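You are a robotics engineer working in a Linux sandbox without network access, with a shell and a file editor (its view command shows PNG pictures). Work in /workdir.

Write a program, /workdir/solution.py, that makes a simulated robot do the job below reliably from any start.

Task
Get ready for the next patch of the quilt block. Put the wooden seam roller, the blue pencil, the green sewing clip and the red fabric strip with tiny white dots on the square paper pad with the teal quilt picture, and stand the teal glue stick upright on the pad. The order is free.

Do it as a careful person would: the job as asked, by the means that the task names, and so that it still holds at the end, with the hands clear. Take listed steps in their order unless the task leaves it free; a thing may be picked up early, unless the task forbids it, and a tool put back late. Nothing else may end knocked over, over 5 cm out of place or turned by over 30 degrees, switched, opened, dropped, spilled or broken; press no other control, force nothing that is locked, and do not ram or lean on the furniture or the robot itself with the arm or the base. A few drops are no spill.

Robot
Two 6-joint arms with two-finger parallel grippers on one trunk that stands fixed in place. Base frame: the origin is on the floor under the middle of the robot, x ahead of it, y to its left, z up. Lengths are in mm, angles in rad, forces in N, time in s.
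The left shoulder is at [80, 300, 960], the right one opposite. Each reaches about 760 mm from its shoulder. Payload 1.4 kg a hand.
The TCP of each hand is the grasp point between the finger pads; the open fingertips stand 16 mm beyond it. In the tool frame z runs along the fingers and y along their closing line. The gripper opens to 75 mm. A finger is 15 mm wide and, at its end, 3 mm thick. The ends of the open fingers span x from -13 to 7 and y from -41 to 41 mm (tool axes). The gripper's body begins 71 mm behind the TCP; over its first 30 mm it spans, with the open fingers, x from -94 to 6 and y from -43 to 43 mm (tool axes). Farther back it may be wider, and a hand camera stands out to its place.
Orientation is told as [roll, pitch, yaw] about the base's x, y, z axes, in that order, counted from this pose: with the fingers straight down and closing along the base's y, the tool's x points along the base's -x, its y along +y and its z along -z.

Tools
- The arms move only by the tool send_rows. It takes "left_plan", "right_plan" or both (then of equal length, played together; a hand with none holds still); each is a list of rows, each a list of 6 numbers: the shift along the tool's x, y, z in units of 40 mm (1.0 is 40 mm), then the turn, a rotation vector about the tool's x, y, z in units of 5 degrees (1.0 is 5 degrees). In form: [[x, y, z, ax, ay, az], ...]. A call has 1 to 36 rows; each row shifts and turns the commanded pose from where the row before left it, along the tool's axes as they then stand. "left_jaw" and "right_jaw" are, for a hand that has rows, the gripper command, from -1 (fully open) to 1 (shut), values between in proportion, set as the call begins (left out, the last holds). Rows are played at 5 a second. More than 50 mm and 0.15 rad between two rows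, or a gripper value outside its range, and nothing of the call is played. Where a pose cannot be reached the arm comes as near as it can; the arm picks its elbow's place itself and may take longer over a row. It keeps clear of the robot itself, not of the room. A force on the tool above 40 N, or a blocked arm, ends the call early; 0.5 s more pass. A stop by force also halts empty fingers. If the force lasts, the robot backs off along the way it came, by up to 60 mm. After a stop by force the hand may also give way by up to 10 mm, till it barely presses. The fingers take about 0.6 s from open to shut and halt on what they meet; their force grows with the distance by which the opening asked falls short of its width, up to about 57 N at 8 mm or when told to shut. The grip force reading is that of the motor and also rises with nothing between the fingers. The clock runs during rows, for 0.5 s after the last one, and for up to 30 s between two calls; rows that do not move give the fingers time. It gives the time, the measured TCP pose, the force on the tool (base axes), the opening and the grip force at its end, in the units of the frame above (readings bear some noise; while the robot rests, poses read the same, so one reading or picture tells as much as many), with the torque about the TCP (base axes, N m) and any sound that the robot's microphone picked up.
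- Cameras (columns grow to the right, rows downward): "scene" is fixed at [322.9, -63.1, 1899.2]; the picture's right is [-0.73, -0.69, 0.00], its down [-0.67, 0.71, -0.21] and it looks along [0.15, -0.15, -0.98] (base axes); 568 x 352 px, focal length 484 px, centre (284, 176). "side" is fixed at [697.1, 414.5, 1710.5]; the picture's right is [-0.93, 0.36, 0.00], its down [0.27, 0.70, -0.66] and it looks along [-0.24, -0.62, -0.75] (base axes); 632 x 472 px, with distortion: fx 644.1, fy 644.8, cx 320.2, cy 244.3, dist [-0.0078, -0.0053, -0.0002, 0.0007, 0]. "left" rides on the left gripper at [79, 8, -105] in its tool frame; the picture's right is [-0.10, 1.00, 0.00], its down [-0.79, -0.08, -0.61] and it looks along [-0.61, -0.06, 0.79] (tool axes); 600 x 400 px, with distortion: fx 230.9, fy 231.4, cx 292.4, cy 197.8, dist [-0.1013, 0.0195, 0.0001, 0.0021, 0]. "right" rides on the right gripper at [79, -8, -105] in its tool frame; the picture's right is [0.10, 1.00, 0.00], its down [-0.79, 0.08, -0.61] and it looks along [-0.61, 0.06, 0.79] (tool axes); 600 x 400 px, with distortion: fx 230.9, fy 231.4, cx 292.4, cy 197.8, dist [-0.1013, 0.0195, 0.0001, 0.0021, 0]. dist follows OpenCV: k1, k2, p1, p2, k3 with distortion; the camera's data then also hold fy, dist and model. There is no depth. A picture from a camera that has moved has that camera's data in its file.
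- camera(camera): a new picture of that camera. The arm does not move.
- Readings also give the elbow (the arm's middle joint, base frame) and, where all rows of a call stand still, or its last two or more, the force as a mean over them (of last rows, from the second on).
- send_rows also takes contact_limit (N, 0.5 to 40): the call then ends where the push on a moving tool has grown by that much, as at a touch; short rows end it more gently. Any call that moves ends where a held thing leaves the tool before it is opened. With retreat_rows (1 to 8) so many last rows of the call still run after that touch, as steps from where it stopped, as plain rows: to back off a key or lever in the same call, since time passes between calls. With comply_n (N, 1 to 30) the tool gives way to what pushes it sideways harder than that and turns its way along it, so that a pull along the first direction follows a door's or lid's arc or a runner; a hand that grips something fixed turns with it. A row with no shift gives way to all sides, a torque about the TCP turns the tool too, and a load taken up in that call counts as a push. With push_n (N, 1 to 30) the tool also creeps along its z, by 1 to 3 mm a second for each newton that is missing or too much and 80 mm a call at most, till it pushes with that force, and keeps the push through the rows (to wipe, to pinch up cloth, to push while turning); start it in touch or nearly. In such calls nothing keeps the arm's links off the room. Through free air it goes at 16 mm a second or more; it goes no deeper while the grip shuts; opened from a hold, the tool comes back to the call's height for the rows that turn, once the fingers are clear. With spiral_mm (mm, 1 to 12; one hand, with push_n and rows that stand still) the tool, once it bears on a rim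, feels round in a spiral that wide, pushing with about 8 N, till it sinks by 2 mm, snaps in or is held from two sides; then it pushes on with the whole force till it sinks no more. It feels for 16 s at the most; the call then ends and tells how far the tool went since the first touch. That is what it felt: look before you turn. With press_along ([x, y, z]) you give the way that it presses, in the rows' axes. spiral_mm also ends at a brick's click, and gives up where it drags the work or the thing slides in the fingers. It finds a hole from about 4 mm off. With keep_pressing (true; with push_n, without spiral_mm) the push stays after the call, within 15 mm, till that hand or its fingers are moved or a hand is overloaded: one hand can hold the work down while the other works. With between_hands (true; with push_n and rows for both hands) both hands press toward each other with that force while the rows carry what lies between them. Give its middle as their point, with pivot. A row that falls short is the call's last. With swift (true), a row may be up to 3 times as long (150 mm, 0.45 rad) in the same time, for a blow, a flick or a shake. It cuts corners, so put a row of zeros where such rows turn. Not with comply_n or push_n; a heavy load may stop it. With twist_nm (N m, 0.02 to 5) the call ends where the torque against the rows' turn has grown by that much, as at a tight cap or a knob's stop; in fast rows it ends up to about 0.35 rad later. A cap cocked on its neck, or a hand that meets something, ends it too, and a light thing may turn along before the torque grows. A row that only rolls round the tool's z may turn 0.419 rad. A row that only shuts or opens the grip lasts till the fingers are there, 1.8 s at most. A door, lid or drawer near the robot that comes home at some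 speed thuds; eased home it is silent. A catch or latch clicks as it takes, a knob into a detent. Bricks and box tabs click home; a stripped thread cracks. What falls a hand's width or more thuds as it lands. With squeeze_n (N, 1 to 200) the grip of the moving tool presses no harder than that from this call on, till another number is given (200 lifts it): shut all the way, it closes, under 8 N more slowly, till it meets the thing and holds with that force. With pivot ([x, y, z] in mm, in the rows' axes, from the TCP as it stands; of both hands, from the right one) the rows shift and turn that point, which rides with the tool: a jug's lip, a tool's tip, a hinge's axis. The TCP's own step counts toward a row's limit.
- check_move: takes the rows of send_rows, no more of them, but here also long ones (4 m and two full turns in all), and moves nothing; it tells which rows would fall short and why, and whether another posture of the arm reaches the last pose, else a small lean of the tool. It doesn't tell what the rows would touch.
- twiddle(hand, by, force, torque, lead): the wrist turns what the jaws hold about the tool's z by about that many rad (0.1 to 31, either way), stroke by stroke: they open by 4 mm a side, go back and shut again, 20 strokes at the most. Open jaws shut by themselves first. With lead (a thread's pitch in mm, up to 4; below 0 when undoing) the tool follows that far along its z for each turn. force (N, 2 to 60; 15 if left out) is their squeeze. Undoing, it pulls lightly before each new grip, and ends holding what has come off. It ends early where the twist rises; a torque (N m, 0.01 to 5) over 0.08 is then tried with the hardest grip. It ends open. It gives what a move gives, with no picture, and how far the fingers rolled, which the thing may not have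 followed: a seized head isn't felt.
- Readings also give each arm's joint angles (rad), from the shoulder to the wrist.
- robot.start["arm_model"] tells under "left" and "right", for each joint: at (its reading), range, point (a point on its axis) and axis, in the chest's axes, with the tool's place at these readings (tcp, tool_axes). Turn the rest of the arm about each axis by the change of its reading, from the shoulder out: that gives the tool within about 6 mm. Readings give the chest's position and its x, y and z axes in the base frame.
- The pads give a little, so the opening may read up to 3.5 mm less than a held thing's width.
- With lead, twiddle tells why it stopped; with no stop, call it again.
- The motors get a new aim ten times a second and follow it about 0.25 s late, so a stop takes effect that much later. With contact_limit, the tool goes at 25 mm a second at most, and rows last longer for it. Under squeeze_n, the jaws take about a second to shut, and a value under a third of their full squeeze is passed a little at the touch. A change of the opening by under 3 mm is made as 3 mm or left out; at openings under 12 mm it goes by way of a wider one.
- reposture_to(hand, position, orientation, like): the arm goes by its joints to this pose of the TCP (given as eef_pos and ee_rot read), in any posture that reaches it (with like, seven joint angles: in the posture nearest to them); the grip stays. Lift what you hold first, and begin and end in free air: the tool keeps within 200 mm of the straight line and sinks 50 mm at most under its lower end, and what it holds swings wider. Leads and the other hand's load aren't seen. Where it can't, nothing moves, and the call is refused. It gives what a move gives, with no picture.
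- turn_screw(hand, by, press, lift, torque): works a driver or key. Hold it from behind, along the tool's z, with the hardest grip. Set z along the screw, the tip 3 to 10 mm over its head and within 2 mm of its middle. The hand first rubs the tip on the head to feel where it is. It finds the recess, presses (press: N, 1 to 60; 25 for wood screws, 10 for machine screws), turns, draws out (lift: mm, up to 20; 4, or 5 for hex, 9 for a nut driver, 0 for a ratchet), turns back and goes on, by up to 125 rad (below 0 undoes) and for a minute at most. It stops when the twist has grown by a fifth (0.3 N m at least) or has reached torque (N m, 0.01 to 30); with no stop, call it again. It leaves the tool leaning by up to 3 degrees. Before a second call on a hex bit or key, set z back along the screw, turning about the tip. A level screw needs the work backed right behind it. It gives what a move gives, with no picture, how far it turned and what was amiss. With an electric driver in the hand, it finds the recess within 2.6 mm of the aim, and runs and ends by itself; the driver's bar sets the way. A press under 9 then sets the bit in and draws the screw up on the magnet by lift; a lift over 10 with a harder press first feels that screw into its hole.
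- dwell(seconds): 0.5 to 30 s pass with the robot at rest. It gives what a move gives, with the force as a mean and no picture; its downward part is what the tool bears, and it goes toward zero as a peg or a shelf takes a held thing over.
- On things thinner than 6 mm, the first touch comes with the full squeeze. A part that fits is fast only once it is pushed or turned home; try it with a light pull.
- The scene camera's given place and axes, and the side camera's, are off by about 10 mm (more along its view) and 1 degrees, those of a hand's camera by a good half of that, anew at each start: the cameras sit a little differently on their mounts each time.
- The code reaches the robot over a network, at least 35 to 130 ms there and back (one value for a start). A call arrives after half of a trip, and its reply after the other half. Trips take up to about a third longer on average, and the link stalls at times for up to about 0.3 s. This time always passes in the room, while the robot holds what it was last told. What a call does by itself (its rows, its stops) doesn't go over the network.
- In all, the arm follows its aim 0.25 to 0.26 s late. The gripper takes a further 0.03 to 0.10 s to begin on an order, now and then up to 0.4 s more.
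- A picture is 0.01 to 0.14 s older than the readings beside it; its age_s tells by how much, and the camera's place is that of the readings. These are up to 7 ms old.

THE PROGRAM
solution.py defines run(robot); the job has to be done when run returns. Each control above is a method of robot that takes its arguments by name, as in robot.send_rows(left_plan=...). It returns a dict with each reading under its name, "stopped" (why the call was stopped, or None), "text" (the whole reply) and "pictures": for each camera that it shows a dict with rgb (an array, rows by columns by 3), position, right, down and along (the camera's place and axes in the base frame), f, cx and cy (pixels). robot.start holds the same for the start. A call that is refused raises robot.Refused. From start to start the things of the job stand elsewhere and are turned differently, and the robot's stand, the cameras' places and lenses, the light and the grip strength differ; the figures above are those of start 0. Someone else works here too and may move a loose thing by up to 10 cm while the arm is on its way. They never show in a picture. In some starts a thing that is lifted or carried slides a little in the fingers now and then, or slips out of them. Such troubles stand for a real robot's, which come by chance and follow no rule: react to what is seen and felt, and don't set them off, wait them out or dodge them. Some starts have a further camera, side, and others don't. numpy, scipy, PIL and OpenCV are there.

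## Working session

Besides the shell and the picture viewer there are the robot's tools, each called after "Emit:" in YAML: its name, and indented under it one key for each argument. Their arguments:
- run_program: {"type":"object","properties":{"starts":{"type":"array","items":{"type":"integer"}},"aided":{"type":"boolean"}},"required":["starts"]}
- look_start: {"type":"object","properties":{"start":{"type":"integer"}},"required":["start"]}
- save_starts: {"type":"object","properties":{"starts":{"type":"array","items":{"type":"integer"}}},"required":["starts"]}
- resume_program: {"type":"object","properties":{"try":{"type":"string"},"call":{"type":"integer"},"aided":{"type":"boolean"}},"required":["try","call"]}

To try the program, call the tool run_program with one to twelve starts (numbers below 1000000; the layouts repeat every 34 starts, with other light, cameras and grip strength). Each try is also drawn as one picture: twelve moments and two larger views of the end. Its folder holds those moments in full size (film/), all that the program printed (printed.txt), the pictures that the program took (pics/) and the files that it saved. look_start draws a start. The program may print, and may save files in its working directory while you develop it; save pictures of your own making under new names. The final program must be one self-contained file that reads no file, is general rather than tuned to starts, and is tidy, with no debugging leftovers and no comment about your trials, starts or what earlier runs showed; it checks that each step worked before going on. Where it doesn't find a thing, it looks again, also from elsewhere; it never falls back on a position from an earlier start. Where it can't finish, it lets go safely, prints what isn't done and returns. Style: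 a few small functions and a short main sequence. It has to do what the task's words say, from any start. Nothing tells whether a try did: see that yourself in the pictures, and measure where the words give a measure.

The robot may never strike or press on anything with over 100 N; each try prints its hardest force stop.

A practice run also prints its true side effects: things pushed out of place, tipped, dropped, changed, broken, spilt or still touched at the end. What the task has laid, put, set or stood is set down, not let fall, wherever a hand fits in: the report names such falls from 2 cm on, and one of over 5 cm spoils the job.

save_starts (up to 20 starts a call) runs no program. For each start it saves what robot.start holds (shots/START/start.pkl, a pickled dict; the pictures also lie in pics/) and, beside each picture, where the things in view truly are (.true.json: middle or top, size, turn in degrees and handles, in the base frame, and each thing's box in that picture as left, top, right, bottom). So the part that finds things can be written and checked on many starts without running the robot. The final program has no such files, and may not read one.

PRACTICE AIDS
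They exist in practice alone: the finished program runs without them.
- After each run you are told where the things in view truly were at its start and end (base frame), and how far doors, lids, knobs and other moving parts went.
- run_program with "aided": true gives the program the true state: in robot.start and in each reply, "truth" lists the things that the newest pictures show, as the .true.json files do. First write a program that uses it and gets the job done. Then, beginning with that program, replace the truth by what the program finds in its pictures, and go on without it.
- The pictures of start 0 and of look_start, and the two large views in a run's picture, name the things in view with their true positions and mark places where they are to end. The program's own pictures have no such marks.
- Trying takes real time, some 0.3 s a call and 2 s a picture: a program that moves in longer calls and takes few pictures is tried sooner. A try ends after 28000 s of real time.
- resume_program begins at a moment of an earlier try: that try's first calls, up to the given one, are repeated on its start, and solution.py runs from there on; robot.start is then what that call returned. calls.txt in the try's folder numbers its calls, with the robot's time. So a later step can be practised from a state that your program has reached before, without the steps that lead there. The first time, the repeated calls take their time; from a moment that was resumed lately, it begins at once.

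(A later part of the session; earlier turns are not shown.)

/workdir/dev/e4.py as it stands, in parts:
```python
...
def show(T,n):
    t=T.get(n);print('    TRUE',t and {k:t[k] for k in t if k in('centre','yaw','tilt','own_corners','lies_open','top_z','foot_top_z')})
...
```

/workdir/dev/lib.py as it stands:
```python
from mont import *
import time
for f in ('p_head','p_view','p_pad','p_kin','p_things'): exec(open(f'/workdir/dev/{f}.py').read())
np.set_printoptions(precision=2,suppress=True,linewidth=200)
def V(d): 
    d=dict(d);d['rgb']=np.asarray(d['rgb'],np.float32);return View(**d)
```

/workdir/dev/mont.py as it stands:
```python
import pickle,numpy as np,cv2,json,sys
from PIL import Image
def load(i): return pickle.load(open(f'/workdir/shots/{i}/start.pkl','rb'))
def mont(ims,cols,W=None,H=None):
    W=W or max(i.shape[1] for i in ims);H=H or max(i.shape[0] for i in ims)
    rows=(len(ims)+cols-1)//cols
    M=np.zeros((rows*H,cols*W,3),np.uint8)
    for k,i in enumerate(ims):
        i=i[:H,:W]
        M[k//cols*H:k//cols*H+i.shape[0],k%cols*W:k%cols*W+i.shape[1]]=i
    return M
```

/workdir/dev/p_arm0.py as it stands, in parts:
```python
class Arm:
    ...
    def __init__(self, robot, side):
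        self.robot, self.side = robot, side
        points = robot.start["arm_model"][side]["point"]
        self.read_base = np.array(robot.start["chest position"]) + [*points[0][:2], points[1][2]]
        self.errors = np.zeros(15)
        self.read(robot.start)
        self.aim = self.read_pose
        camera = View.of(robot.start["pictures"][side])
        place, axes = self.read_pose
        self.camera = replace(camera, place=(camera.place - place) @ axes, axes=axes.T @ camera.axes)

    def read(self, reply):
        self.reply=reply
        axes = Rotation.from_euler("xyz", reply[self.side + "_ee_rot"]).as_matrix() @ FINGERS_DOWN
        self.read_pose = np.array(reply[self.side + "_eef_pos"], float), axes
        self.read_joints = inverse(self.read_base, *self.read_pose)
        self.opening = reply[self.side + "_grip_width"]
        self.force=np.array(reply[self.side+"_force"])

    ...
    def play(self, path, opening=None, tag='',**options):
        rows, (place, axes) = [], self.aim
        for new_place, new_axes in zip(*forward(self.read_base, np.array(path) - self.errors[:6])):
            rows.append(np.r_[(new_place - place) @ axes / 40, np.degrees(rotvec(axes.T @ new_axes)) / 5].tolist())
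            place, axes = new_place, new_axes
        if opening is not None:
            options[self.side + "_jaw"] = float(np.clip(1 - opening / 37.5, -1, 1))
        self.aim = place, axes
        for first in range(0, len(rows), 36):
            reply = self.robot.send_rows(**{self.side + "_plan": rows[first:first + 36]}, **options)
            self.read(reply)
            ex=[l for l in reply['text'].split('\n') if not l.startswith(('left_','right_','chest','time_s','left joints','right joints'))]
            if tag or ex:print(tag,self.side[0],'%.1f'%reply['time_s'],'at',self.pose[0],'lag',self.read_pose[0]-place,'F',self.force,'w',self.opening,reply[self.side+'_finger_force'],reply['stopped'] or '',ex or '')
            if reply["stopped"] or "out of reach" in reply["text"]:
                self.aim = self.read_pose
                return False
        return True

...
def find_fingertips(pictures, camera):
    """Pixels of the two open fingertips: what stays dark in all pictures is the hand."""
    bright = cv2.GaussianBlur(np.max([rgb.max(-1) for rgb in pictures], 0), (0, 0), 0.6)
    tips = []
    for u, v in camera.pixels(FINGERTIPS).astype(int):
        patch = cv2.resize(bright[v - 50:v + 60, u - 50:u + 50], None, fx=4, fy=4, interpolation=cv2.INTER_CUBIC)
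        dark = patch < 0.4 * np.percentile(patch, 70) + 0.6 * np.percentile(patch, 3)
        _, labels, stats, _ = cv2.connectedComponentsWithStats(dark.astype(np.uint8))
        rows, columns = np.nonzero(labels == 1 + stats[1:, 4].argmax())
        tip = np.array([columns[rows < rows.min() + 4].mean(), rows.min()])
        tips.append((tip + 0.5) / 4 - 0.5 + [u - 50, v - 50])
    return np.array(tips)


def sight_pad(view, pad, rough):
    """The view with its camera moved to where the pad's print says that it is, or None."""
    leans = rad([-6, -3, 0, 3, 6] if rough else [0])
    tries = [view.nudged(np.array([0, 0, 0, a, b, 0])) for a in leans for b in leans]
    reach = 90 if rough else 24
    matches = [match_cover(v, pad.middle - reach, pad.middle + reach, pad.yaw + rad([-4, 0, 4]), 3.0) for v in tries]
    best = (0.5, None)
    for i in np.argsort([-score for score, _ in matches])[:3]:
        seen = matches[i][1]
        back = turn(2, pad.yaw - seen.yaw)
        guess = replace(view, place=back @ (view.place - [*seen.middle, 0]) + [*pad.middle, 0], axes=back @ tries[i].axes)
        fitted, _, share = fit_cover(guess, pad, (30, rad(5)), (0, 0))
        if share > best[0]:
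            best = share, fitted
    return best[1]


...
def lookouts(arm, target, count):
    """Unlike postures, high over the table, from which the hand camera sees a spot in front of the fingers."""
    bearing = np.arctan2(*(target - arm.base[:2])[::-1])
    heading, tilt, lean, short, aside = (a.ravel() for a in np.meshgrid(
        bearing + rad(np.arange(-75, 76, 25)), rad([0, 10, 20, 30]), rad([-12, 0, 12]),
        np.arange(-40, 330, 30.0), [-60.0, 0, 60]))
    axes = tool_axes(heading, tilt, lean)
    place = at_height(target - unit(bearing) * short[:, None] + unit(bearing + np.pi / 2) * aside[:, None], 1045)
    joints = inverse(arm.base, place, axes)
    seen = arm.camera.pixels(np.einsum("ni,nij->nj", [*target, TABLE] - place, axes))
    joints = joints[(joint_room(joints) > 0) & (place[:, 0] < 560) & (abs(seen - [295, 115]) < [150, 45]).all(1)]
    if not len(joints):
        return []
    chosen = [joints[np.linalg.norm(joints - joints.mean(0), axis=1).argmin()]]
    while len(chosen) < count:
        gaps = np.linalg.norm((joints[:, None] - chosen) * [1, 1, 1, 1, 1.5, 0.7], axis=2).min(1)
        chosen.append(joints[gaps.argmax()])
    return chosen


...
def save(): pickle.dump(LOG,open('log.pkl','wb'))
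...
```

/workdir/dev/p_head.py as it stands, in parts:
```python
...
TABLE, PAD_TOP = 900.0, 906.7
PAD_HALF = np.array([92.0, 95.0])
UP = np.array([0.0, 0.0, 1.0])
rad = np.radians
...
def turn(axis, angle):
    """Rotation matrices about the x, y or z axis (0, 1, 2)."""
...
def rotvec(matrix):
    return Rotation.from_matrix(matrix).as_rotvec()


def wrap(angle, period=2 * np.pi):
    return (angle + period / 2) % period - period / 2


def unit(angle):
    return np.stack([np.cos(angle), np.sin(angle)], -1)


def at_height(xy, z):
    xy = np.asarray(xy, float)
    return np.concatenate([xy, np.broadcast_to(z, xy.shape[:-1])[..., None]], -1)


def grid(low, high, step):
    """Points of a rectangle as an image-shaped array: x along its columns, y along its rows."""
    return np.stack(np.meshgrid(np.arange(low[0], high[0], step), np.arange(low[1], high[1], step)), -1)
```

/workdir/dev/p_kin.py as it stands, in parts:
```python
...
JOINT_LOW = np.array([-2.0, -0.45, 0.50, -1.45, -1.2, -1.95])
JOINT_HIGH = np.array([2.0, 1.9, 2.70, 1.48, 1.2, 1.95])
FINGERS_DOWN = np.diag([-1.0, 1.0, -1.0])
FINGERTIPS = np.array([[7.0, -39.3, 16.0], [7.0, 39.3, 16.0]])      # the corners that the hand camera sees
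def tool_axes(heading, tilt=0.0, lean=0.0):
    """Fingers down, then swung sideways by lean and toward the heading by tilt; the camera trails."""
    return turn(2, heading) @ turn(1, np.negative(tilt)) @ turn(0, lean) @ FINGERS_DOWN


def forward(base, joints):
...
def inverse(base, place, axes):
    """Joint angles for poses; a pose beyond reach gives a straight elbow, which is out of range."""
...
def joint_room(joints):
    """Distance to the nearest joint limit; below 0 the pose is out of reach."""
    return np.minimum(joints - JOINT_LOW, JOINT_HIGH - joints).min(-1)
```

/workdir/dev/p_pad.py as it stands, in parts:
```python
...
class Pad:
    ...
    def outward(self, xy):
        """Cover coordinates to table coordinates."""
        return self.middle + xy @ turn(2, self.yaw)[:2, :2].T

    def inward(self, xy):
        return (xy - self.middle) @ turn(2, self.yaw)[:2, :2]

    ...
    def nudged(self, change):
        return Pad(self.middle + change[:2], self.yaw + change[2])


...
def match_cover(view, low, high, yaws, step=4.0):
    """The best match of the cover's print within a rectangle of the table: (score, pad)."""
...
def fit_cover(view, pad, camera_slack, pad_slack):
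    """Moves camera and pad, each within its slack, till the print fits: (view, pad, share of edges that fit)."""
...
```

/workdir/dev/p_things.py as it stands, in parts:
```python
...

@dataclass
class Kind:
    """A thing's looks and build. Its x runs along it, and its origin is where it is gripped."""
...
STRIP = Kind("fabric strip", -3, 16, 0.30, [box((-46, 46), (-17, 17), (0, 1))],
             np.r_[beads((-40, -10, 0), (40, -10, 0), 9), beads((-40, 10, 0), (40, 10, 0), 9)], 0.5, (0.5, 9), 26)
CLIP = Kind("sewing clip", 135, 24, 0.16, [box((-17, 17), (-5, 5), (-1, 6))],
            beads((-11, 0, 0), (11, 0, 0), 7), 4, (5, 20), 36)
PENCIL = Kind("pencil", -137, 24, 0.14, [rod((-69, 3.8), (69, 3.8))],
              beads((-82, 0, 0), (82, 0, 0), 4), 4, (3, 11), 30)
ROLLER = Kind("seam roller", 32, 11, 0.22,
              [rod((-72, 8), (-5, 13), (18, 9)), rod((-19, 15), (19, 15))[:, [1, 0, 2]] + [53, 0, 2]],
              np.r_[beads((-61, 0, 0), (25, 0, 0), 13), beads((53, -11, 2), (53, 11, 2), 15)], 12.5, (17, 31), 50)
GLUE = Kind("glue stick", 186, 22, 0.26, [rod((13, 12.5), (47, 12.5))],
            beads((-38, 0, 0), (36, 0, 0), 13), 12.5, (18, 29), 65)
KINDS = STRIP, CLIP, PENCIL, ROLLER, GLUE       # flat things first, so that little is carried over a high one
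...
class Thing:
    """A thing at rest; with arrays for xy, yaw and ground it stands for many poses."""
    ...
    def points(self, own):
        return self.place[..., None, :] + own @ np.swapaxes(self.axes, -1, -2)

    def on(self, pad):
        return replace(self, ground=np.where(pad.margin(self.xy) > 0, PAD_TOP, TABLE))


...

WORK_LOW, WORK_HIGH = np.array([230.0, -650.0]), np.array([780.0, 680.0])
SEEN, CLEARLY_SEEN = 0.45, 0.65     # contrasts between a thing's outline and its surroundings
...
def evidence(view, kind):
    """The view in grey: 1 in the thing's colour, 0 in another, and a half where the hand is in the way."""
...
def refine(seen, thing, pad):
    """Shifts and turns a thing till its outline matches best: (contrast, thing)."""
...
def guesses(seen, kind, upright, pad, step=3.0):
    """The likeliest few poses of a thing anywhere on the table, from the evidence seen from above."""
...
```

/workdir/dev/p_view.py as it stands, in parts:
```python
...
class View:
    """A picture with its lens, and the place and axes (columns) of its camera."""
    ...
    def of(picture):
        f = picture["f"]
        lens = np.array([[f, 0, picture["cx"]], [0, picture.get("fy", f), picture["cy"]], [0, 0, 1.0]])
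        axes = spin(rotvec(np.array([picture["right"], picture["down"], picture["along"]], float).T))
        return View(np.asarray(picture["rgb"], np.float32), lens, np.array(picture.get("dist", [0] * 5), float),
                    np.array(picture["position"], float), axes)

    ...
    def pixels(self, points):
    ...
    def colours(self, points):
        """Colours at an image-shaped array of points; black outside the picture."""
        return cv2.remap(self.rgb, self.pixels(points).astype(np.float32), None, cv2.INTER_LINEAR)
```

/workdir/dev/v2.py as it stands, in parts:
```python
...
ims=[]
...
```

```bash
cd /workdir/dev; cat > v.py <<'E'
from lib import *
S=pickle.load(open('scene.pkl','rb'))
NAMES={'fabric strip':'dotted fabric strip'};ims=[];evs=[]
for i,k in ((3,ROLLER),(4,ROLLER),(12,PENCIL),(19,PENCIL),(0,CLIP),(10,CLIP)):
    v,pad,T=S[i];v=V(v);pad=Pad(**pad)
    tp=T['foundation paper pad'];tp=Pad(np.array(tp['centre'][:2]),rad(tp['yaw']))
    xy=pad.outward(tp.inward(np.array(T[k.name]['centre'][:2])))
    g=at_height(grid(xy-100,xy+100,.7),905)
    ims.append(v.colours(g).astype(np.uint8));evs.append(np.dstack([evidence(v,k).colours(g)*255]*3).astype(np.uint8))
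    print(i,v.colours(g)[143,143],v.colours(g)[20,20])
Image.fromarray(mont(ims+evs,6)).save('z.png')
for i in range(20):
    v,pad,T=S[i];v=V(v);pad=Pad(**pad);seen=evidence(v,STRIP);s=''
    for sc,t in sorted([refine(seen,g,pad) for g in guesses(seen,STRIP,False,pad)],key=lambda a:-a[0])[:3]:
        inner=v.colours(t.points(at_height(grid((-35,-10),(35,10),2),0)));outer=v.colours(t.points(at_height(grid((-60,-40),(60,40),2),0)))
        s+='%.2f r %.2f g %.2f  '%(sc,*(np.median(inner,(0,1))/np.percentile(outer,70,(0,1)))[:2])
    print(s)
E
python3 v.py
```

```text
3 [138.15 102.15  70.39] [58.43 54.7  50.07]
4 [161.92 130.75  97.32] [203.69 195.78 188.44]
12 [177.29 178.29 185.48] [202.48 197.48 195.72]
19 [150.31 150.49 157.39] [70.68 53.27 35.61]
0 [38.36 66.41 46.18] [73.88 58.   42.49]
10 [177.59 211.62 197.28] [210.04 209.19 212.63]
0.87 r 0.80 g 0.28  0.87 r 0.80 g 0.28  0.67 r 0.60 g 0.16  
0.86 r 0.80 g 0.27  0.86 r 0.81 g 0.27  0.66 r 0.61 g 0.17  
0.86 r 0.81 g 0.28  0.86 r 0.81 g 0.28  0.66 r 0.60 g 0.16  
0.86 r 0.82 g 0.30  0.65 r 0.61 g 0.16  0.58 r 0.65 g 0.18  
0.85 r 0.83 g 0.32  0.64 r 0.62 g 0.18  0.58 r 0.67 g 0.20  
0.87 r 0.84 g 0.32  0.87 r 0.84 g 0.32  0.68 r 0.63 g 0.18  
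0.82 r 0.82 g 0.28  0.82 r 0.82 g 0.28  0.60 r 0.61 g 0.15  
0.85 r 0.84 g 0.33  0.85 r 0.84 g 0.33  0.65 r 0.65 g 0.19  
0.84 r 0.80 g 0.28  0.84 r 0.79 g 0.27  0.64 r 0.59 g 0.15  
0.86 r 0.80 g 0.26  0.64 r 0.58 g 0.15  0.64 r 0.58 g 0.15  
0.84 r 0.82 g 0.31  0.84 r 0.82 g 0.31  0.64 r 0.62 g 0.18  
0.85 r 0.80 g 0.27  0.85 r 0.79 g 0.27  0.65 r 0.59 g 0.16  
0.85 r 0.82 g 0.32  0.85 r 0.82 g 0.32  0.67 r 0.62 g 0.18  
0.84 r 0.82 g 0.30  0.84 r 0.82 g 0.30  0.66 r 0.61 g 0.16  
0.87 r 0.82 g 0.29  0.67 r 0.60 g 0.15  0.59 r 0.65 g 0.17  
0.85 r 0.81 g 0.30  0.65 r 0.62 g 0.17  0.58 r 0.68 g 0.20  
0.86 r 0.82 g 0.29  0.86 r 0.82 g 0.29  0.66 r 0.61 g 0.16  
0.87 r 0.83 g 0.33  0.87 r 0.83 g 0.32  0.68 r 0.62 g 0.18  
0.87 r 0.81 g 0.30  0.87 r 0.81 g 0.30  0.68 r 0.61 g 0.17  
0.86 r 0.82 g 0.31  0.67 r 0.62 g 0.17  0.59 r 0.69 g 0.20  
```

View /workdir/dev/z.png

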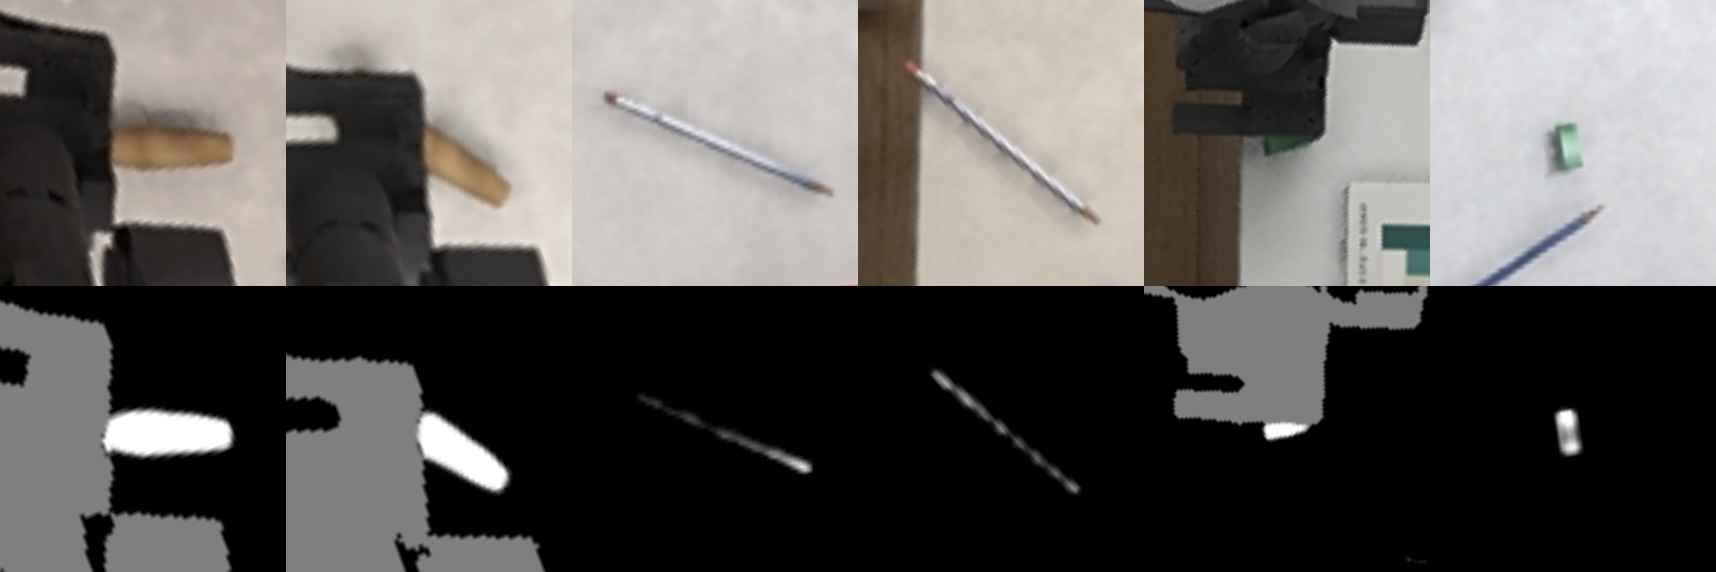

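```bash
cd /workdir/dev; python3 - <<'E'
from mont import *
a=load(0);print(a['arm_model']['left']['range'], a['arm_model']['left']['at']); print([k for k in a])
E
python3 - <<'E'
s=open('/workdir/dev/p_things.py').read()
s=s.replace('PENCIL = Kind("pencil", -137, 24, 0.14,','PENCIL = Kind("pencil", -137, 24, 0.09,').replace('(5, 20), 36)','(5, 20), 32)').replace('(3, 11), 30)','(3, 11), 28)')
s=s.replace('''    def on(self, pad):
        return replace(self, ground=np.where(pad.margin(self.xy) > 0, PAD_TOP, TABLE))
''','''    def balls(self):
        return carried(self.kind.balls, self.place, self.axes)

    def margin(self, pad):
        """How far all of it lies inside the pad's outline."""
        balls = self.balls()
        return (pad.margin(balls[..., :2]) - balls[..., 3]).min(-1)

    def on(self, pad):
        return replace(self, ground=np.where(pad.margin(self.xy) > 0, PAD_TOP, TABLE))

    def __getitem__(self, index):
        return replace(self, xy=self.xy[index], yaw=self.yaw[index])
''')
s=s.replace('''@dataclass
class Kind:''','''def carried(balls, place, axes):
    """Balls given in a frame of their own, at one or many poses of that frame."""
    middles = place[..., None, :] + balls[:, :3] @ np.swapaxes(axes, -1, -2)
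    return at_height(middles, balls[:, 3])


def gap(balls, others):
    """How far sets of balls keep beside or above other balls."""
    if not len(others):
        return np.full(balls.shape[:-2], np.inf)
    x, y, z, radius = (balls[..., i, None].astype(np.float32) for i in range(4))
    others = others.astype(np.float32)
    apart = np.maximum(np.hypot(x - others[:, 0], y - others[:, 1]), z - others[:, 2])
    return (apart - radius - others[:, 3]).min((-1, -2))


@dataclass(eq=False)
class Kind:''')
s=s.replace('np.array([780.0, 680.0])','np.array([740.0, 680.0])')
s+='''

def bright_red(view, thing):
    """Tells the dotted strip from the darker, leafy one by its red against the surroundings."""
    inner, around = (view.colours(thing.points(at_height(grid(-half, half, 2), 0)))[..., 0]
                     for half in (np.array([30, 8]), np.array([60, 40])))
    return np.median(inner) > 0.72 * np.percentile(around, 70)


def find(view, kind, last, pad):
    """A thing in a picture, near its last pose or else anywhere; None if it does not show."""
    seen, found = evidence(view, kind), []
    if last:
        score, thing = refine(seen, last, pad)
        if score > SEEN and np.linalg.norm(thing.xy - last.xy) < 25:
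            return thing
    for upright in {False, kind is GLUE}:
        found += [refine(seen, guess, pad) for guess in guesses(seen, kind, upright, pad)]
    found = [(score + 0.1 * thing.upright, thing) for score, thing in found
             if score > CLEARLY_SEEN and (kind is not STRIP or bright_red(view, thing))]
    return max(found, key=itemgetter(0))[1] if found else None
'''
open('/workdir/dev/p_things.py','w').write(s)
E
cat > p_arm.py <<'E'
# ---------------------------------------------------------------- moving an arm

TRAVEL = 1045.0                                 # height of the TCP that clears the glue stick
PARKED = np.array([1.0, 0.1, 1.45, 1.25, 0, 0])
WIDE = 75.0


def glide(base, start, end, step):
    """Poses from start to end that swing about the shoulder and ease in and out, at most step apart."""
    ends = []
    for place, axes in start, end:
        offset = place[:2] - base[:2]
        bearing = np.arctan2(offset[1], offset[0])
        angles = Rotation.from_matrix(turn(2, -bearing) @ axes @ FINGERS_DOWN).as_euler("ZYX")
        ends.append(np.r_[bearing, np.linalg.norm(offset), place[2], angles])
    change = ends[1] - ends[0]
    length = max(np.linalg.norm(change[:3] * [max(ends[0][1], ends[1][1]), 1, 1]),
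                 300 * np.linalg.norm([change[0] + change[3], change[4], change[5]]))
    share = (1 - np.cos(np.linspace(0, np.pi, int(length / step * np.pi / 2) + 2)[1:])) / 2
    bearing, out, z, heading, pitch, lean = (ends[0] + share[:, None] * change).T
    return at_height(base[:2] + unit(bearing) * out[:, None], z), tool_axes(bearing + heading, -pitch, lean)


def raised(pose, height):
    return pose[0] + height * UP, pose[1]


class Arm:
    """One arm. Its poses are in the table frame: the readings, put right by the errors measured."""

    def __init__(self, robot, side):
        self.robot, self.side = robot, side
        points = robot.start["arm_model"][side]["point"]
        self.read_base = np.array(robot.start["chest position"]) + [*points[0][:2], points[1][2]]
        self.errors = np.zeros(15)              # of the joints, the shoulder's place and the camera's mount
        self.read(robot.start)
        self.aim = self.reading
        camera = View.of(robot.start["pictures"][side])
        place, axes = forward(self.read_base, self.reading)
        self.camera = replace(camera, place=(camera.place - place) @ axes, axes=axes.T @ camera.axes)

    def read(self, reply):
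        axes = Rotation.from_euler("xyz", reply[self.side + "_ee_rot"]).as_matrix() @ FINGERS_DOWN
        self.reading = inverse(self.read_base, np.array(reply[self.side + "_eef_pos"], float), axes)
        self.opening = reply[self.side + "_grip_width"]

    @property
    def base(self):
        return self.read_base + self.errors[6:9]

    @property
    def pose(self):
        return self.pose_at(self.reading)

    def pose_at(self, joints):
        return forward(self.base, joints + self.errors[:6])

    def joints_for(self, pose):
        return inverse(self.base, *pose) - self.errors[:6]

    def view(self, rgb, joints, errors):
        place, axes = forward(self.read_base + errors[6:9], joints + errors[:6])
        camera = self.camera.nudged(errors[9:])
        return replace(camera, rgb=rgb, place=place + axes @ camera.place, axes=axes @ camera.axes)

    def look(self):
        return self.view(photo(self.robot, self.side).rgb, self.reading, self.errors)

    def play(self, path, opening=None):
        """Follows a path of joint angles; False if the robot stopped on the way."""
        places, axes = forward(self.read_base, np.array([self.aim, *path]))
        shifts = np.einsum("ni,nij->nj", np.diff(places, axis=0), axes[:-1])
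        rows = np.c_[shifts / 40, np.degrees(rotvec(np.swapaxes(axes[:-1], 1, 2) @ axes[1:])) / 5]
        jaw = {} if opening is None else {self.side + "_jaw": 1 - 2 * opening / WIDE}
        for part in np.array_split(rows, (len(rows) + 35) // 36):
            reply = self.robot.send_rows(**{self.side + "_plan": part.tolist()}, **jaw)
            self.read(reply)
            if reply["stopped"] or "out of reach" in reply["text"]:
                self.aim = self.reading
                return False
        self.aim = path[-1]
        return True

    def move(self, *poses, step=30, opening=None):
        """Goes through poses, or as near to them as the joints allow."""
        stops = [self.pose_at(self.aim), *poses]
        path = np.vstack([self.joints_for(glide(self.base, a, b, step)) for a, b in zip(stops, stops[1:])])
        excess = path[:, 2] - np.clip(path[:, 2], JOINT_LOW[2], JOINT_HIGH[2])
        path = np.clip(path + excess[:, None] * [0, 0.5, -1, 0.5, 0, 0], JOINT_LOW, JOINT_HIGH)
        return self.play([*path, path[-1]], opening)

    def shift(self, offset, step=10):
        place, axes = self.pose_at(self.aim)
        return self.move((place + offset, axes), step=step)

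    def settle(self, place):
        """Takes out what the soft joints leave between the tool and a place."""
        for _ in range(3):
            miss = place - self.pose[0]
            if not 1.5 < np.linalg.norm(miss) < 40 or not self.shift(miss):
                break

    def touch_down(self, pose, press):
        """Lowers the tool to a pose, and on till it trails its aim by about press: a light touch."""
        self.move(raised(pose, 20), step=12)
        self.settle(pose[0] + 9 * UP)
        lag = lambda: self.pose[0][2] - self.pose_at(self.aim)[0][2]
        free, depth = lag(), self.pose[0][2] - pose[0][2] + press
        for _ in range(4):
            if depth < 2 or not self.shift(-depth * UP, step=5):
                break
            depth = press - (lag() - free)

    def grip(self, opening):
        self.play([self.aim] * 6, opening)

    def rise(self):
        place, axes = self.pose_at(self.aim)
        if place[2] < TRAVEL - 20:
            self.move((np.r_[place[:2], TRAVEL - 10], axes), step=20)

    def park(self):
        parked = PARKED * [np.sign(self.base[1]), 1, 1, 1, 1, 1]
        if abs(self.reading - parked).max() > 0.1:
            self.rise()
            self.move(self.pose_at(parked), step=40, opening=WIDE)


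def photo(robot, camera):
    return View.of(robot.camera(camera=camera)["pictures"][camera])


def lookouts(arm, target, count):
    """Unlike poses, high over the table, from which the hand camera sees a spot short of the fingers."""
    bearing = np.arctan2(*(target - arm.base[:2])[::-1])
    heading, tilt, lean, short, aside = (values.ravel() for values in np.meshgrid(
        bearing + rad(np.arange(-75, 76, 25)), rad([0, 10, 20, 30]), rad([-12, 0, 12]),
        np.arange(-40, 330, 30.0), [-60.0, 0, 60]))
    axes = tool_axes(heading, tilt, lean)
    place = at_height(target - unit(bearing) * short[:, None] + unit(bearing + np.pi / 2) * aside[:, None], TRAVEL)
    joints = arm.joints_for((place, axes))
    pixel = arm.camera.pixels(np.einsum("ni,nij->nj", [*target, TABLE] - place, axes))
    joints = joints[(joint_room(joints) > 0) & (place[:, 0] < 560) & (abs(pixel - [295, 115]) < [150, 45]).all(1)]
    chosen = []
    while len(chosen) < min(count, len(joints)):
        apart = np.linalg.norm((joints[:, None] - (chosen or [joints.mean(0)])) * [1, 1, 1, 1, 1.5, 0.7], axis=2).min(1)
        chosen.append(joints[apart.argmax() if chosen else apart.argmin()])
    return [arm.pose_at(joints) for joints in chosen]


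# ---------------------------------------------------------------- measuring an arm's errors

ERROR_SIZES = np.r_[rad([1.5, 2.5, 2.5, 3, 2, 2]), 25, 25, 4, 8, 8, 8, rad([0.7] * 3)]


def find_fingertips(pictures, camera):
    """Pixels of the two open fingertips: what stays dark in all pictures is the hand."""
    bright = cv2.GaussianBlur(np.max([rgb.max(-1) for rgb in pictures], 0), (0, 0), 0.6)
    tips = []
    for u, v in camera.pixels(FINGERTIPS).astype(int):
        patch = cv2.resize(bright[v - 50:v + 60, u - 50:u + 50], None, fx=4, fy=4, interpolation=cv2.INTER_CUBIC)
        dark = patch <= 0.4 * np.percentile(patch, 70) + 0.6 * np.percentile(patch, 3)
        _, labels, stats, _ = cv2.connectedComponentsWithStats(dark.astype(np.uint8))
        rows, columns = np.nonzero(labels == 1 + stats[1:, 4].argmax())
        tip = np.array([columns[rows < rows.min() + 4].mean(), rows.min()])
        tips.append((tip + 0.5) / 4 - 0.5 + [u - 50, v - 50])
    return np.array(tips)


def sight_pad(view, pad, rough):
    """The view with its camera moved to where the pad's print says that it is, or None."""
    leans = rad([-6, -3, 0, 3, 6] if rough else [0])
    tries = [view.nudged(np.array([0, 0, 0, a, b, 0])) for a in leans for b in leans]
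    reach = 90 if rough else 24
    matches = [match_cover(v, pad.middle - reach, pad.middle + reach, pad.yaw + rad([-4, 0, 4]), 3.0) for v in tries]
    best = (0.5, None)
    for i in np.argsort([-score for score, _ in matches])[:3]:
        seen = matches[i][1]
        back = turn(2, pad.yaw - seen.yaw)
        guess = replace(view, place=back @ (view.place - [*seen.middle, 0]) + [*pad.middle, 0],
                        axes=back @ tries[i].axes)
        fitted, _, share = fit_cover(guess, pad, (30, rad(5)), (0, 0))
        best = max(best, (share, fitted), key=itemgetter(0))
    return best[1]


def fit_errors(arm, sightings, tips=None):
    """Sets the arm's errors so that they explain where its camera was, and where it sees the fingertips."""
    def misfit(x):
        errors, parts = x * ERROR_SIZES, [x]
        if tips is not None:
            parts.append((arm.camera.nudged(errors[9:]).pixels(FINGERTIPS) - tips).ravel() / 0.4)
        for joints, true in sightings:
            view = arm.view(None, joints, errors)
            parts += [view.place - true.place, rotvec(view.axes @ true.axes.T) / rad(0.15)]
        return np.concatenate(parts)

    arm.errors = least_squares(misfit, arm.errors / ERROR_SIZES, loss="soft_l1", f_scale=2).x * ERROR_SIZES


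def calibrate(arm, pad):
    """Looks at the bare pad from several postures to learn the arm's errors."""
    sightings, pictures = [], []
    for pose in lookouts(arm, pad.middle, 10):
        arm.move(pose, step=40, opening=WIDE)
        view = arm.look()
        pictures.append(view.rgb)
        true = (len(sightings) > 1 and sight_pad(view, pad, False)) or sight_pad(view, pad, True)
        if true:
            sightings.append((arm.reading, true))
            fit_errors(arm, sightings)
        if len(sightings) == 6:
            break
    if len(pictures) > 2:
        fit_errors(arm, sightings, find_fingertips(pictures, arm.camera))
    arm.park()
E
cat > p_plan.py <<'E'
# ---------------------------------------------------------------- planning a move

LOWEST_TIP, PAD_MIDDLE = np.array([7.0, 0.0, 16.0]), np.array([0.0, 0.0, 4.0])
BULK = np.array([[79, 0, -105, 18], [-72, -20, -92, 23], [-72, 20, -92, 23], [-15, 0, -100, 35]], float)
OUT_OF_REACH = 1000.0


def hand_balls(opening):
    """The fingers, the camera and the gripper's body, in the tool's axes."""
    finger = np.array([[2, 1, 11, 5], [-2, 4, -6, 8], [-4, 9, -28, 12], [-5, 12, -55, 15]]) + [0, opening / 2, 0, 0]
    return np.r_[finger, finger * [1, -1, 1, 1], BULK]


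@dataclass
class Hold:
    """A thing's origin and axes in the tool's axes; with arrays it stands for many ways to hold it."""
    origin: np.ndarray
    axes: np.ndarray

    def tool_pose(self, thing):
        axes = thing.axes @ np.swapaxes(self.axes, -1, -2)
        return thing.place - (axes @ self.origin[..., None])[..., 0], axes

    def __getitem__(self, index):
        return Hold(self.origin[index], self.axes[index])


@dataclass
class Move:
    arm: Arm
    thing: Thing
    skew: float         # the fingers come down turned by this much, and bring the thing into line
    hold: Hold
    goal: Thing


def holds(thing):
    """Ways to hold a thing across its length, and what each costs."""
    toppled = thing.kind is GLUE and not thing.upright
    tilts = np.arange(-35 if toppled else 0, 61 if thing.upright else 51, 5)
    side, tilt, lean = (values.ravel() for values in np.meshgrid(
        [0] if thing.upright else [0, 180], tilts, [0] if thing.kind is GLUE else [-9, 0, 9]))
    tool = tool_axes(rad(side), rad(tilt), rad(lean))
    origin = np.broadcast_to(PAD_MIDDLE if thing.upright else LOWEST_TIP + thing.kind.rest * tool[:, 2] * [1, 0, 1],
                             (len(tool), 3))
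    return Hold(origin, np.swapaxes(tool, 1, 2) @ replace(thing, yaw=0.0).axes), ((tilt - 12) / 25) ** 2 + abs(lean) / 6


def crowding(room, wanted):
    """A cost that grows as some room falls short of what is wanted."""
    return 20 * np.maximum(1 - room / wanted, 0) ** 2


def reach_costs(arm, hold, things, obstacles):
    """The cost of each hold (rows) at each pose of a thing (columns), by the room of the joints and the hand."""
    place, axes = hold[:, None].tool_pose(things)
    room = np.minimum(*(joint_room(arm.joints_for(raised((place, axes), height))) for height in (0, 40)))
    costs, within = np.full(room.shape, OUT_OF_REACH), room > 0.02
    balls = carried(hand_balls(things.kind.opening), place[within], axes[within])
    over_table = (balls[:, -len(BULK):, 2] - BULK[:, 3]).min(1) - PAD_TOP
    costs[within] = (0.1 * crowding(room[within], 0.25) + crowding(gap(balls, obstacles), 8)
                     + crowding(over_table, 8) + OUT_OF_REACH * (over_table < 0))
    return costs


def spots_on_pad(kind, pad, random):
    """A sample of the poses in which a thing is wholly on the pad, and what each costs."""
    u, v, angle = (values.ravel() for values in np.meshgrid(*[np.arange(-81, 82, 4.5)] * 2, np.arange(0, 360, 15)))
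    spots = Thing(kind, pad.outward(np.c_[u, v]), pad.yaw + rad(angle), kind is GLUE, PAD_TOP)
    margin = spots.margin(pad)
    chosen = random.permutation(np.flatnonzero(margin > 5))[:500]
    return spots[chosen], 0.4 * crowding(margin[chosen], 28 if kind is GLUE else 18)


def spots_on_table(thing, scene, pad, random):
    """A sample of poses beside the pad where the scene camera sees bare table."""
    spots = Thing(thing.kind, random.uniform((320, -400), (540, 400), (2500, 2)), random.uniform(-np.pi, np.pi, 2500),
                  thing.upright)
    around = spots.balls()[:, :, None, :2] + 30 * unit(np.arange(6) * np.pi / 3)
    shade = scene.colours(at_height(around.reshape(len(around), -1, 2), TABLE)).min(-1)
    bare = (shade > 0.75 * np.median(shade)).all(1) & (pad.margin(around) < 0).all((1, 2))
    return spots[np.flatnonzero(bare)[:500]]


def moves_to(thing, goals, arms, obstacles):
    """The cost of bringing a thing straight to each goal, and a function that gives that move."""
    hold, hold_costs = holds(thing)
    skews = np.arange(-180, 180, 10) if thing.upright else np.arange(-24, 25, 8)
    skewed = replace(thing, xy=np.tile(thing.xy, (len(skews), 1)), yaw=thing.yaw + rad(skews))
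    picks = np.array([reach_costs(arm, hold, skewed, obstacles) for arm in arms]) + (not thing.upright) * (skews / 9) ** 2
    arm_hold_costs = picks.min(2) + hold_costs
    usable = [np.flatnonzero(costs < min(OUT_OF_REACH, costs.min() + 8)) for costs in arm_hold_costs]
    ways = [(a, h) for a in range(len(arms)) for h in usable[a]]
    costs = np.vstack([arm_hold_costs[a, usable[a], None] + reach_costs(arm, hold[usable[a]], goals, obstacles)
                       for a, arm in enumerate(arms)] + [np.full(len(goals.xy), 2 * OUT_OF_REACH)])

    def move(index):
        a, h = ways[costs[:, index].argmin()]
        return Move(arms[a], thing, rad(skews[picks[a, h].argmin()]), hold[h], goals[index])

    return costs.min(0) + crowding(gap(goals.balls(), obstacles), 12), move


def onward_costs(thing, spots, goals, arms, obstacles):
    """The cost of going on from each spot to the best goal, and of each goal from the best spot."""
    hold, hold_costs = holds(thing)
    there, onward = (np.vstack([reach_costs(arm, hold, poses, obstacles) for arm in arms]) for poses in (spots, goals))
    there += np.tile(hold_costs, len(arms))[:, None]
    return (there + onward.min(1)[:, None]).min(0)


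def share_out(options, random):
    """Picks one spot for each thing, all cheap and clear of each other; options are (spots, costs)."""
    balls, best = [spots.balls() for spots, _ in options], (np.inf, None)
    for _ in range(12):
        chosen, totals = {}, {}
        for i in [*random.permutation(len(options))] * 3:
            others = np.vstack([np.zeros((0, 4))] + [balls[j][k] for j, k in chosen.items() if j != i])
            costs = options[i][1] + 0.5 * crowding(gap(balls[i] * [1, 1, 0, 1], others), 20)
            chosen[i] = (costs + (i not in chosen) * random.uniform(0, 3, len(costs))).argmin()
            totals[i] = costs[chosen[i]]
        best = min(best, (sum(totals.values()), chosen), key=itemgetter(0))
    return best[1]


def plan(job, todo):
    """A move for the first thing to do that leaves room for the rest: onto the pad, or else within reach of it."""
    options, movers = [], []
    for i, thing in enumerate(todo):
        goals, costs = spots_on_pad(thing.kind, job.pad, job.random)
        direct, move = moves_to(thing, goals, job.arms, job.obstacles(*todo[:i + 1]))
        options.append((goals, costs + direct * (direct.min() < OUT_OF_REACH)))
        movers.append((direct, move))
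    (direct, move), (goals, _) = movers[0], options[0]
    index = share_out(options, job.random)[0]
    if direct[index] < OUT_OF_REACH:
        return move(index)
    thing, obstacles = todo[0], job.obstacles(todo[0])
    spots = spots_on_table(thing, job.scene, job.pad, job.random)
    costs, move = moves_to(thing, spots, job.arms, obstacles)
    costs += onward_costs(thing, spots, goals, job.arms, obstacles)
    return move(costs.argmin()) if len(costs) and costs.min() < OUT_OF_REACH else None
E
cat > p_main.py <<'E'
# ---------------------------------------------------------------- the job

class Job:
    """The robot, and what is known of the table."""

    def __init__(self, robot):
        self.robot, self.random = robot, np.random.default_rng(0)
        self.arms = [Arm(robot, "left"), Arm(robot, "right")]
        self.scene = self.pad = None
        self.things = dict.fromkeys(KINDS)

    def obstacles(self, *but):
        kinds = [thing.kind for thing in but]
        return np.vstack([np.zeros((0, 4))] + [t.balls() for t in self.things.values() if t and t.kind not in kinds])

    def park(self):
        for arm in self.arms:
            arm.park()

    def done(self, kind):
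        thing = self.things[kind]
        return bool(thing) and thing.upright == (kind is GLUE) and thing.margin(self.pad) > (0 if thing.upright else -8)


def find_pad(job):
    """Finds the pad, and sets the scene camera right by its print."""
    for _ in range(3):
        job.park()
        view = photo(job.robot, "scene")
        _, pad = match_cover(view, WORK_LOW, WORK_HIGH, rad(np.arange(0, 360, 6)))
        job.scene, job.pad, share = fit_cover(view, pad, (12, rad(1)), (100, 1))
        if share > 0.4:
            return True
    return False


def follow_pad(job):
    """Takes a new scene picture with the arms out of the way, and keeps up with the pad."""
    job.park()
    job.scene = replace(job.scene, rgb=photo(job.robot, "scene").rgb)
    _, match = match_cover(job.scene, job.pad.middle - 130, job.pad.middle + 130, rad(np.arange(0, 360, 6)))
    (_, old, old_share), (_, new, new_share) = (fit_cover(job.scene, pad, (0, 0), (10, 0.1)) for pad in (job.pad, match))
    job.pad = new if new_share > old_share + 0.1 else old


def search(job, kind):
    """Looks for a thing with the hand cameras: where it last was, then all over the table."""
    last = job.things[kind]
    sweep = sorted(np.array(list(product((400.0, 560.0), np.arange(-450, 500, 150)))),
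                   key=lambda spot: np.linalg.norm(spot - (last.xy if last else job.pad.middle)))
    for spot, count in [*([(last.xy, 3)] if last else []), *((spot, 1) for spot in sweep)]:
        arm, other = job.arms if spot[1] > 0 else job.arms[::-1]
        other.park()
        for pose in lookouts(arm, spot, count):
            arm.move(pose, step=40, opening=WIDE)
            thing = find(arm.look(), kind, last, job.pad)
            if thing:
                return thing
    return None


def survey(job, kinds):
    follow_pad(job)
    for kind in kinds:
        job.things[kind] = find(job.scene, kind, job.things[kind], job.pad) or search(job, kind)
    job.park()


def overlook(pose):
    """A pose at travel height from which the hand camera sees what is at a pose of the tool."""
    heading, pitch, _ = Rotation.from_matrix(pose[1] @ FINGERS_DOWN).as_euler("ZYX")
    return np.r_[pose[0][:2] - 30 * unit(heading), TRAVEL], tool_axes(heading, np.clip(-pitch, rad(12), rad(30)))


def approach(job, move):
    """Comes down on a thing, looking twice on the way. Gives it as the fingers will turn it, or None if it is gone."""
    arm, kind, thing = move.arm, move.thing.kind, move.thing
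    lined_up = lambda: replace(thing, yaw=(move.thing if thing.upright else thing).yaw + move.skew)
    for near in False, True:
        pose = move.hold.tool_pose(lined_up())
        arm.move(raised(pose, 80 if thing.upright else 45) if near else overlook(pose), opening=WIDE)
        job.things[kind] = seen = find(arm.look(), kind, thing, job.pad)
        if not seen or seen.upright != thing.upright or np.linalg.norm(seen.xy - thing.xy) > 25 or (
                not seen.upright and abs(wrap(seen.yaw - thing.yaw)) > rad(20)):
            return None
        thing = seen
    return lined_up()


def holding(arm, kind):
    return kind.width[0] <= arm.opening <= kind.width[1]


def pick(arm, thing, hold):
    """Shuts the fingers on a thing. Gives the hold that came of it, or None if they missed."""
    pose = hold.tool_pose(thing)
    arm.grip(thing.kind.opening)
    if thing.upright:
        arm.move(raised(pose, 4), step=12)
        arm.settle(pose[0])
    else:
        arm.touch_down(pose, 8 if thing.kind is STRIP else 4)
    arm.grip(0)
    place, axes = arm.pose
    return Hold((thing.place - place) @ axes * [1, 0, 1], hold.axes) if holding(arm, thing.kind) else None


def carry(arm, hold, goal, obstacles):
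    """Takes the held thing over its goal, as low as clears what lies on the way."""
    start, end = arm.pose, hold.tool_pose(goal)
    load = np.r_[hand_balls(arm.opening), carried(goal.kind.balls, hold.origin, hold.axes)]
    for lift in 22, 30, 40, 55, 80, 120:
        stops = raised(start, lift + PAD_TOP - TABLE), raised(end, lift + PAD_TOP - goal.ground)
        balls = carried(load, *glide(arm.base, *stops, 20))
        if min(gap(balls, obstacles).min(), (balls[..., 2] - balls[..., 3]).min() - PAD_TOP) > 15:
            break
    return arm.move(stops[0], step=8) and holding(arm, goal.kind) and arm.move(stops[1], step=18)


def transfer(job, move):
    """Does one move, and looks at what came of it."""
    arm, kind, goal = move.arm, move.thing.kind, move.goal
    thing = approach(job, move)
    if not thing:
        return
    hold = pick(arm, thing, move.hold)
    if hold:
        if not carry(arm, hold, goal, job.obstacles(thing)):
            goal = replace(thing, xy=(arm.pose[0] + arm.pose[1] @ hold.origin)[:2]).on(job.pad)
        if holding(arm, kind):
            arm.touch_down(hold.tool_pose(goal), 4)
    arm.grip(kind.opening)
    pose = arm.pose
    arm.move(raised(pose, 55), step=10)
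    arm.move(overlook(pose), opening=WIDE)
    expected = goal if hold else thing
    job.things[kind] = find(arm.look(), kind, expected, job.pad) or expected


def work(job):
    if not find_pad(job):
        return
    for arm in job.arms:
        calibrate(arm, job.pad)
    tries = dict.fromkeys(KINDS, 7)
    while True:
        survey(job, [kind for kind in KINDS if job.things[kind] or tries[kind] == 7])
        todo = [job.things[kind] for kind in KINDS if job.things[kind] and tries[kind] and not job.done(kind)]
        if not todo:
            return
        tries[todo[0].kind] -= 1
        move = plan(job, todo)
        if move:
            transfer(job, move)


def run(robot):
    job = Job(robot)
    work(job)
    job.park()
    left = [kind.name for kind in KINDS if not job.done(kind)]
    print("Not on the pad: " + ", ".join(left) if left else "All five things are on the pad.")
E
sed -i "s/'p_things')/'p_things','p_arm','p_plan','p_main')/" lib.py
cat > tplan.py <<'E'
from lib import *
S=pickle.load(open('scene.pkl','rb'))
NAMES={'fabric strip':'dotted fabric strip'}
class R: pass
def mkjob(i):
    r=R();r.start=load(i);job=Job(r)
    v,pad,T=S[i];job.scene=V(v);job.pad=pad=Pad(**pad)
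    tp=T['foundation paper pad'];tp=Pad(np.array(tp['centre'][:2]),rad(tp['yaw']))
    for a in job.arms:a.errors[6:8]=pad.middle-tp.middle
    for k in KINDS:
        t=T[NAMES.get(k.name,k.name)];xy=pad.outward(tp.inward(np.array(t['centre'][:2])));y=rad(t.get('yaw',-6))+pad.yaw-tp.yaw
        job.things[k]=Thing(k,xy+(k is ROLLER)*10*unit(y),y,k is GLUE)
    return job
def draw(job):
    im=np.full((260,260,3),255,np.uint8);P=lambda xy:tuple(np.round((job.pad.middle-xy)[::-1]+130).astype(int))
    cv2.polylines(im,[np.array([P(job.pad.outward(PAD_HALF*s)) for s in([1,1],[1,-1],[-1,-1],[-1,1])])],True,(0,0,0))
    for t,c in zip(job.things.values(),((255,0,0),(0,180,0),(0,0,255),(200,130,50),(0,150,150))):
        for b in t.balls():cv2.circle(im,P(b[:2]),int(b[3]),c,-1)
    return im
def simulate(job):
    s=''
    for _ in range(9):
        todo=[job.things[k] for k in KINDS if not job.done(k)]
        if not todo:break
        m=plan(job,todo)
        if not m:s+=' NOPLAN '+todo[0].kind.name;break
        a=Rotation.from_matrix(m.hold.tool_pose(m.thing)[1]@FINGERS_DOWN).as_euler('ZYX',degrees=True)
        pl,ax=m.hold.tool_pose(m.goal);g=gap(carried(hand_balls(m.thing.kind.opening),pl,ax),job.obstacles(m.thing))
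        s+=' | %s %s t%2.0f l%2.0f s%3.0f m%3.0f g%3.0f'%(m.thing.kind.name.split()[-1][:3],m.arm.side[0],-a[1],a[2],np.degrees(m.skew)*(not m.thing.upright),m.goal.margin(job.pad),g)
        job.things[m.thing.kind]=m.goal
    return s
if __name__=='__main__':
    ims=[]
    for i in range(20):
        job=mkjob(i);t0=time.time();s=simulate(job);print('%2d'%i,s,'%.1fs'%(time.time()-t0));ims.append(draw(job))
    Image.fromarray(mont(ims,7)).save('z.png')
E
python3 tplan.py
```

```text
[[-2.58309, 3.01942], [-1.53589, 2.05949], [0.0, 0.0], [0.03491, 3.05433], [-1.53589, 1.53589], [0.03491, 3.10669], [-2.05949, 2.05949]] [0.00524, 0.13823, 0.0, 2.06385, 0.93707, 1.57603, -0.00419]
['stopped', 'text', 'time_s', 'left_eef_pos', 'left_ee_rot', 'left_force', 'left_wrist_torque', 'left_grip_width', 'left_finger_force', 'left_joint angles', 'left_elbow', 'right_eef_pos', 'right_ee_rot', 'right_force', 'right_wrist_torque', 'right_grip_width', 'right_finger_force', 'right_joint angles', 'right_elbow', 'chest position', 'chest axes', 'pictures', 'arm_model']
 0  | str r t30 l 0 s  0 m 19 g 40 | cli r t25 l-0 s  0 m 32 g 39 | pen r t20 l 0 s  0 m  9 g 19 | rol r t30 l-0 s  0 m 17 g  9 | sti r t50 l 0 s  0 m 24 g 23 1.0s
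 1  | str l t30 l 0 s  0 m 13 g119 | cli l t35 l 0 s  0 m 15 g 16 | pen l t30 l 0 s  0 m 12 g 22 | rol l t35 l 0 s 16 m  9 g  6 | sti l t35 l 0 s  0 m 50 g 29 1.0s
 2  | str l t35 l 0 s  0 m 22 g 87 | cli l t30 l 0 s  8 m 29 g  8 | pen l t25 l-0 s  0 m  9 g 23 | rol l t20 l 0 s  0 m  9 g  6 | sti l t45 l 0 s  0 m 28 g 29 0.9s
 3  | str l t40 l 0 s  0 m 14 g168 | cli l t20 l-0 s  0 m 14 g  8 | pen l t45 l 0 s  0 m  9 g 37 | rol l t10 l 0 s  0 m 21 g 13 | sti l t40 l 0 s  0 m 37 g 13 0.9s
 4  | str r t35 l-0 s  0 m 22 g 36 | cli l t30 l-0 s  0 m 29 g 12 | pen r t25 l 0 s  0 m  6 g 13 | rol l t15 l 0 s  0 m 17 g 11 | sti l t40 l 0 s  0 m 33 g 13 1.0s
 5  | str r t30 l-0 s  0 m 18 g131 | cli r t10 l 0 s  0 m 12 g 13 | pen r t45 l 0 s  0 m  9 g 23 | rol l t40 l 0 s  0 m 17 g 18 | sti r t50 l-0 s  0 m 33 g 20 0.8s
 6  | str l t40 l 0 s  0 m 10 g168 | cli r t35 l-0 s  0 m 27 g 14 | pen l t-0 l 9 s -8 m  9 g 47 | rol l t15 l 0 s  0 m 21 g  9 | sti l t40 l 0 s  0 m 59 g 13 0.9s
 7  | str l t40 l 0 s  0 m 12 g 29 | cli l t20 l-0 s  0 m 22 g 36 | pen r t45 l-9 s  0 m  9 g 25 | rol l t40 l-0 s  0 m  9 g  7 | sti l t40 l 0 s  0 m 33 g 21 0.9s
 8  | str r t20 l 0 s  0 m 12 g 73 | cli r t25 l-0 s  0 m 35 g 35 | pen r t30 l-0 s  0 m  9 g  9 | rol l t30 l 0 s  0 m 21 g 14 | sti r t45 l 0 s  0 m 32 g 13 0.9s
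 9  | str r t35 l 0 s  0 m 17 g 45 | cli r t40 l-0 s  0 m 15 g 45 | pen l t35 l-0 s  0 m  7 g 20 | rol l t15 l 0 s  0 m 20 g  9 | sti l t40 l 0 s  0 m 29 g 13 1.0s
10  | str l t40 l-0 s  0 m 10 g 76 | cli r t35 l 0 s  0 m 18 g 20 | pen l t20 l 0 s  0 m  9 g 62 | rol l t25 l-0 s  0 m 23 g  8 | sti l t50 l 0 s  0 m 66 g 13 0.9s
11  | str r t20 l 0 s  0 m 36 g 64 | cli r t20 l 0 s  0 m 22 g  6 | pen r t10 l 9 s  0 m  9 g  6 | rol l t20 l 0 s  0 m 14 g 10 | sti r t50 l 0 s  0 m 19 g 29 1.0s
12  | str r t20 l 0 s  0 m 19 g 67 | cli r t15 l 0 s  0 m 15 g 18 | pen r t40 l 0 s  0 m  9 g 53 | rol l t30 l 0 s  0 m 21 g 11 | sti r t45 l 0 s  0 m 32 g 13 1.1s
13  | str r t35 l 0 s  0 m 31 g 77 | cli l t20 l 0 s  0 m 56 g  8 | pen l t40 l 0 s  0 m  6 g 40 | rol l t15 l 0 s  0 m  9 g 18 | sti l t40 l 0 s  0 m 33 g 27 1.0s
14  | str l t35 l 0 s  0 m 33 g 88 | cli l t30 l 0 s  0 m 20 g 22 | pen l t40 l 0 s  0 m  7 g  6 | rol l t30 l-0 s  0 m 17 g  6 | sti l t45 l 0 s  0 m 23 g 24 0.9s
15  | str r t20 l 0 s  0 m 16 g 74 | cli r t20 l 0 s  0 m 31 g 13 | pen r t20 l 0 s  0 m  7 g 27 | rol r t45 l 0 s  0 m 12 g  7 | sti r t45 l 0 s  0 m 34 g 28 1.0s
16  | str r t20 l 0 s  0 m 13 g 47 | cli r t35 l 0 s  0 m 40 g 40 | pen r t35 l 0 s  0 m  9 g 10 | rol l t25 l-0 s  0 m 14 g 31 | sti r t50 l 0 s  0 m 66 g 20 1.0s
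17  | str r t30 l-0 s  0 m 14 g 55 | cli r t20 l 0 s  0 m 44 g 43 | pen r t10 l 0 s  0 m  6 g 37 | rol r t35 l 0 s  8 m 17 g  5 | sti r t50 l-0 s  0 m 29 g 11 0.9s
18  | str r t30 l 0 s  0 m 19 g115 | cli r t25 l 0 s  0 m 15 g 45 | pen r t30 l 9 s  0 m  9 g 24 | rol l t30 l-0 s  0 m 21 g  7 | sti r t50 l 0 s  0 m 24 g 23 0.9s
19  | str l t30 l-0 s  0 m 11 g 91 | cli l t15 l 9 s  0 m 15 g 23 | pen r t45 l 0 s  0 m  6 g 85 | rol l t10 l 0 s  0 m 18 g  9 | sti l t35 l 0 s  0 m 34 g 13 1.1s
```

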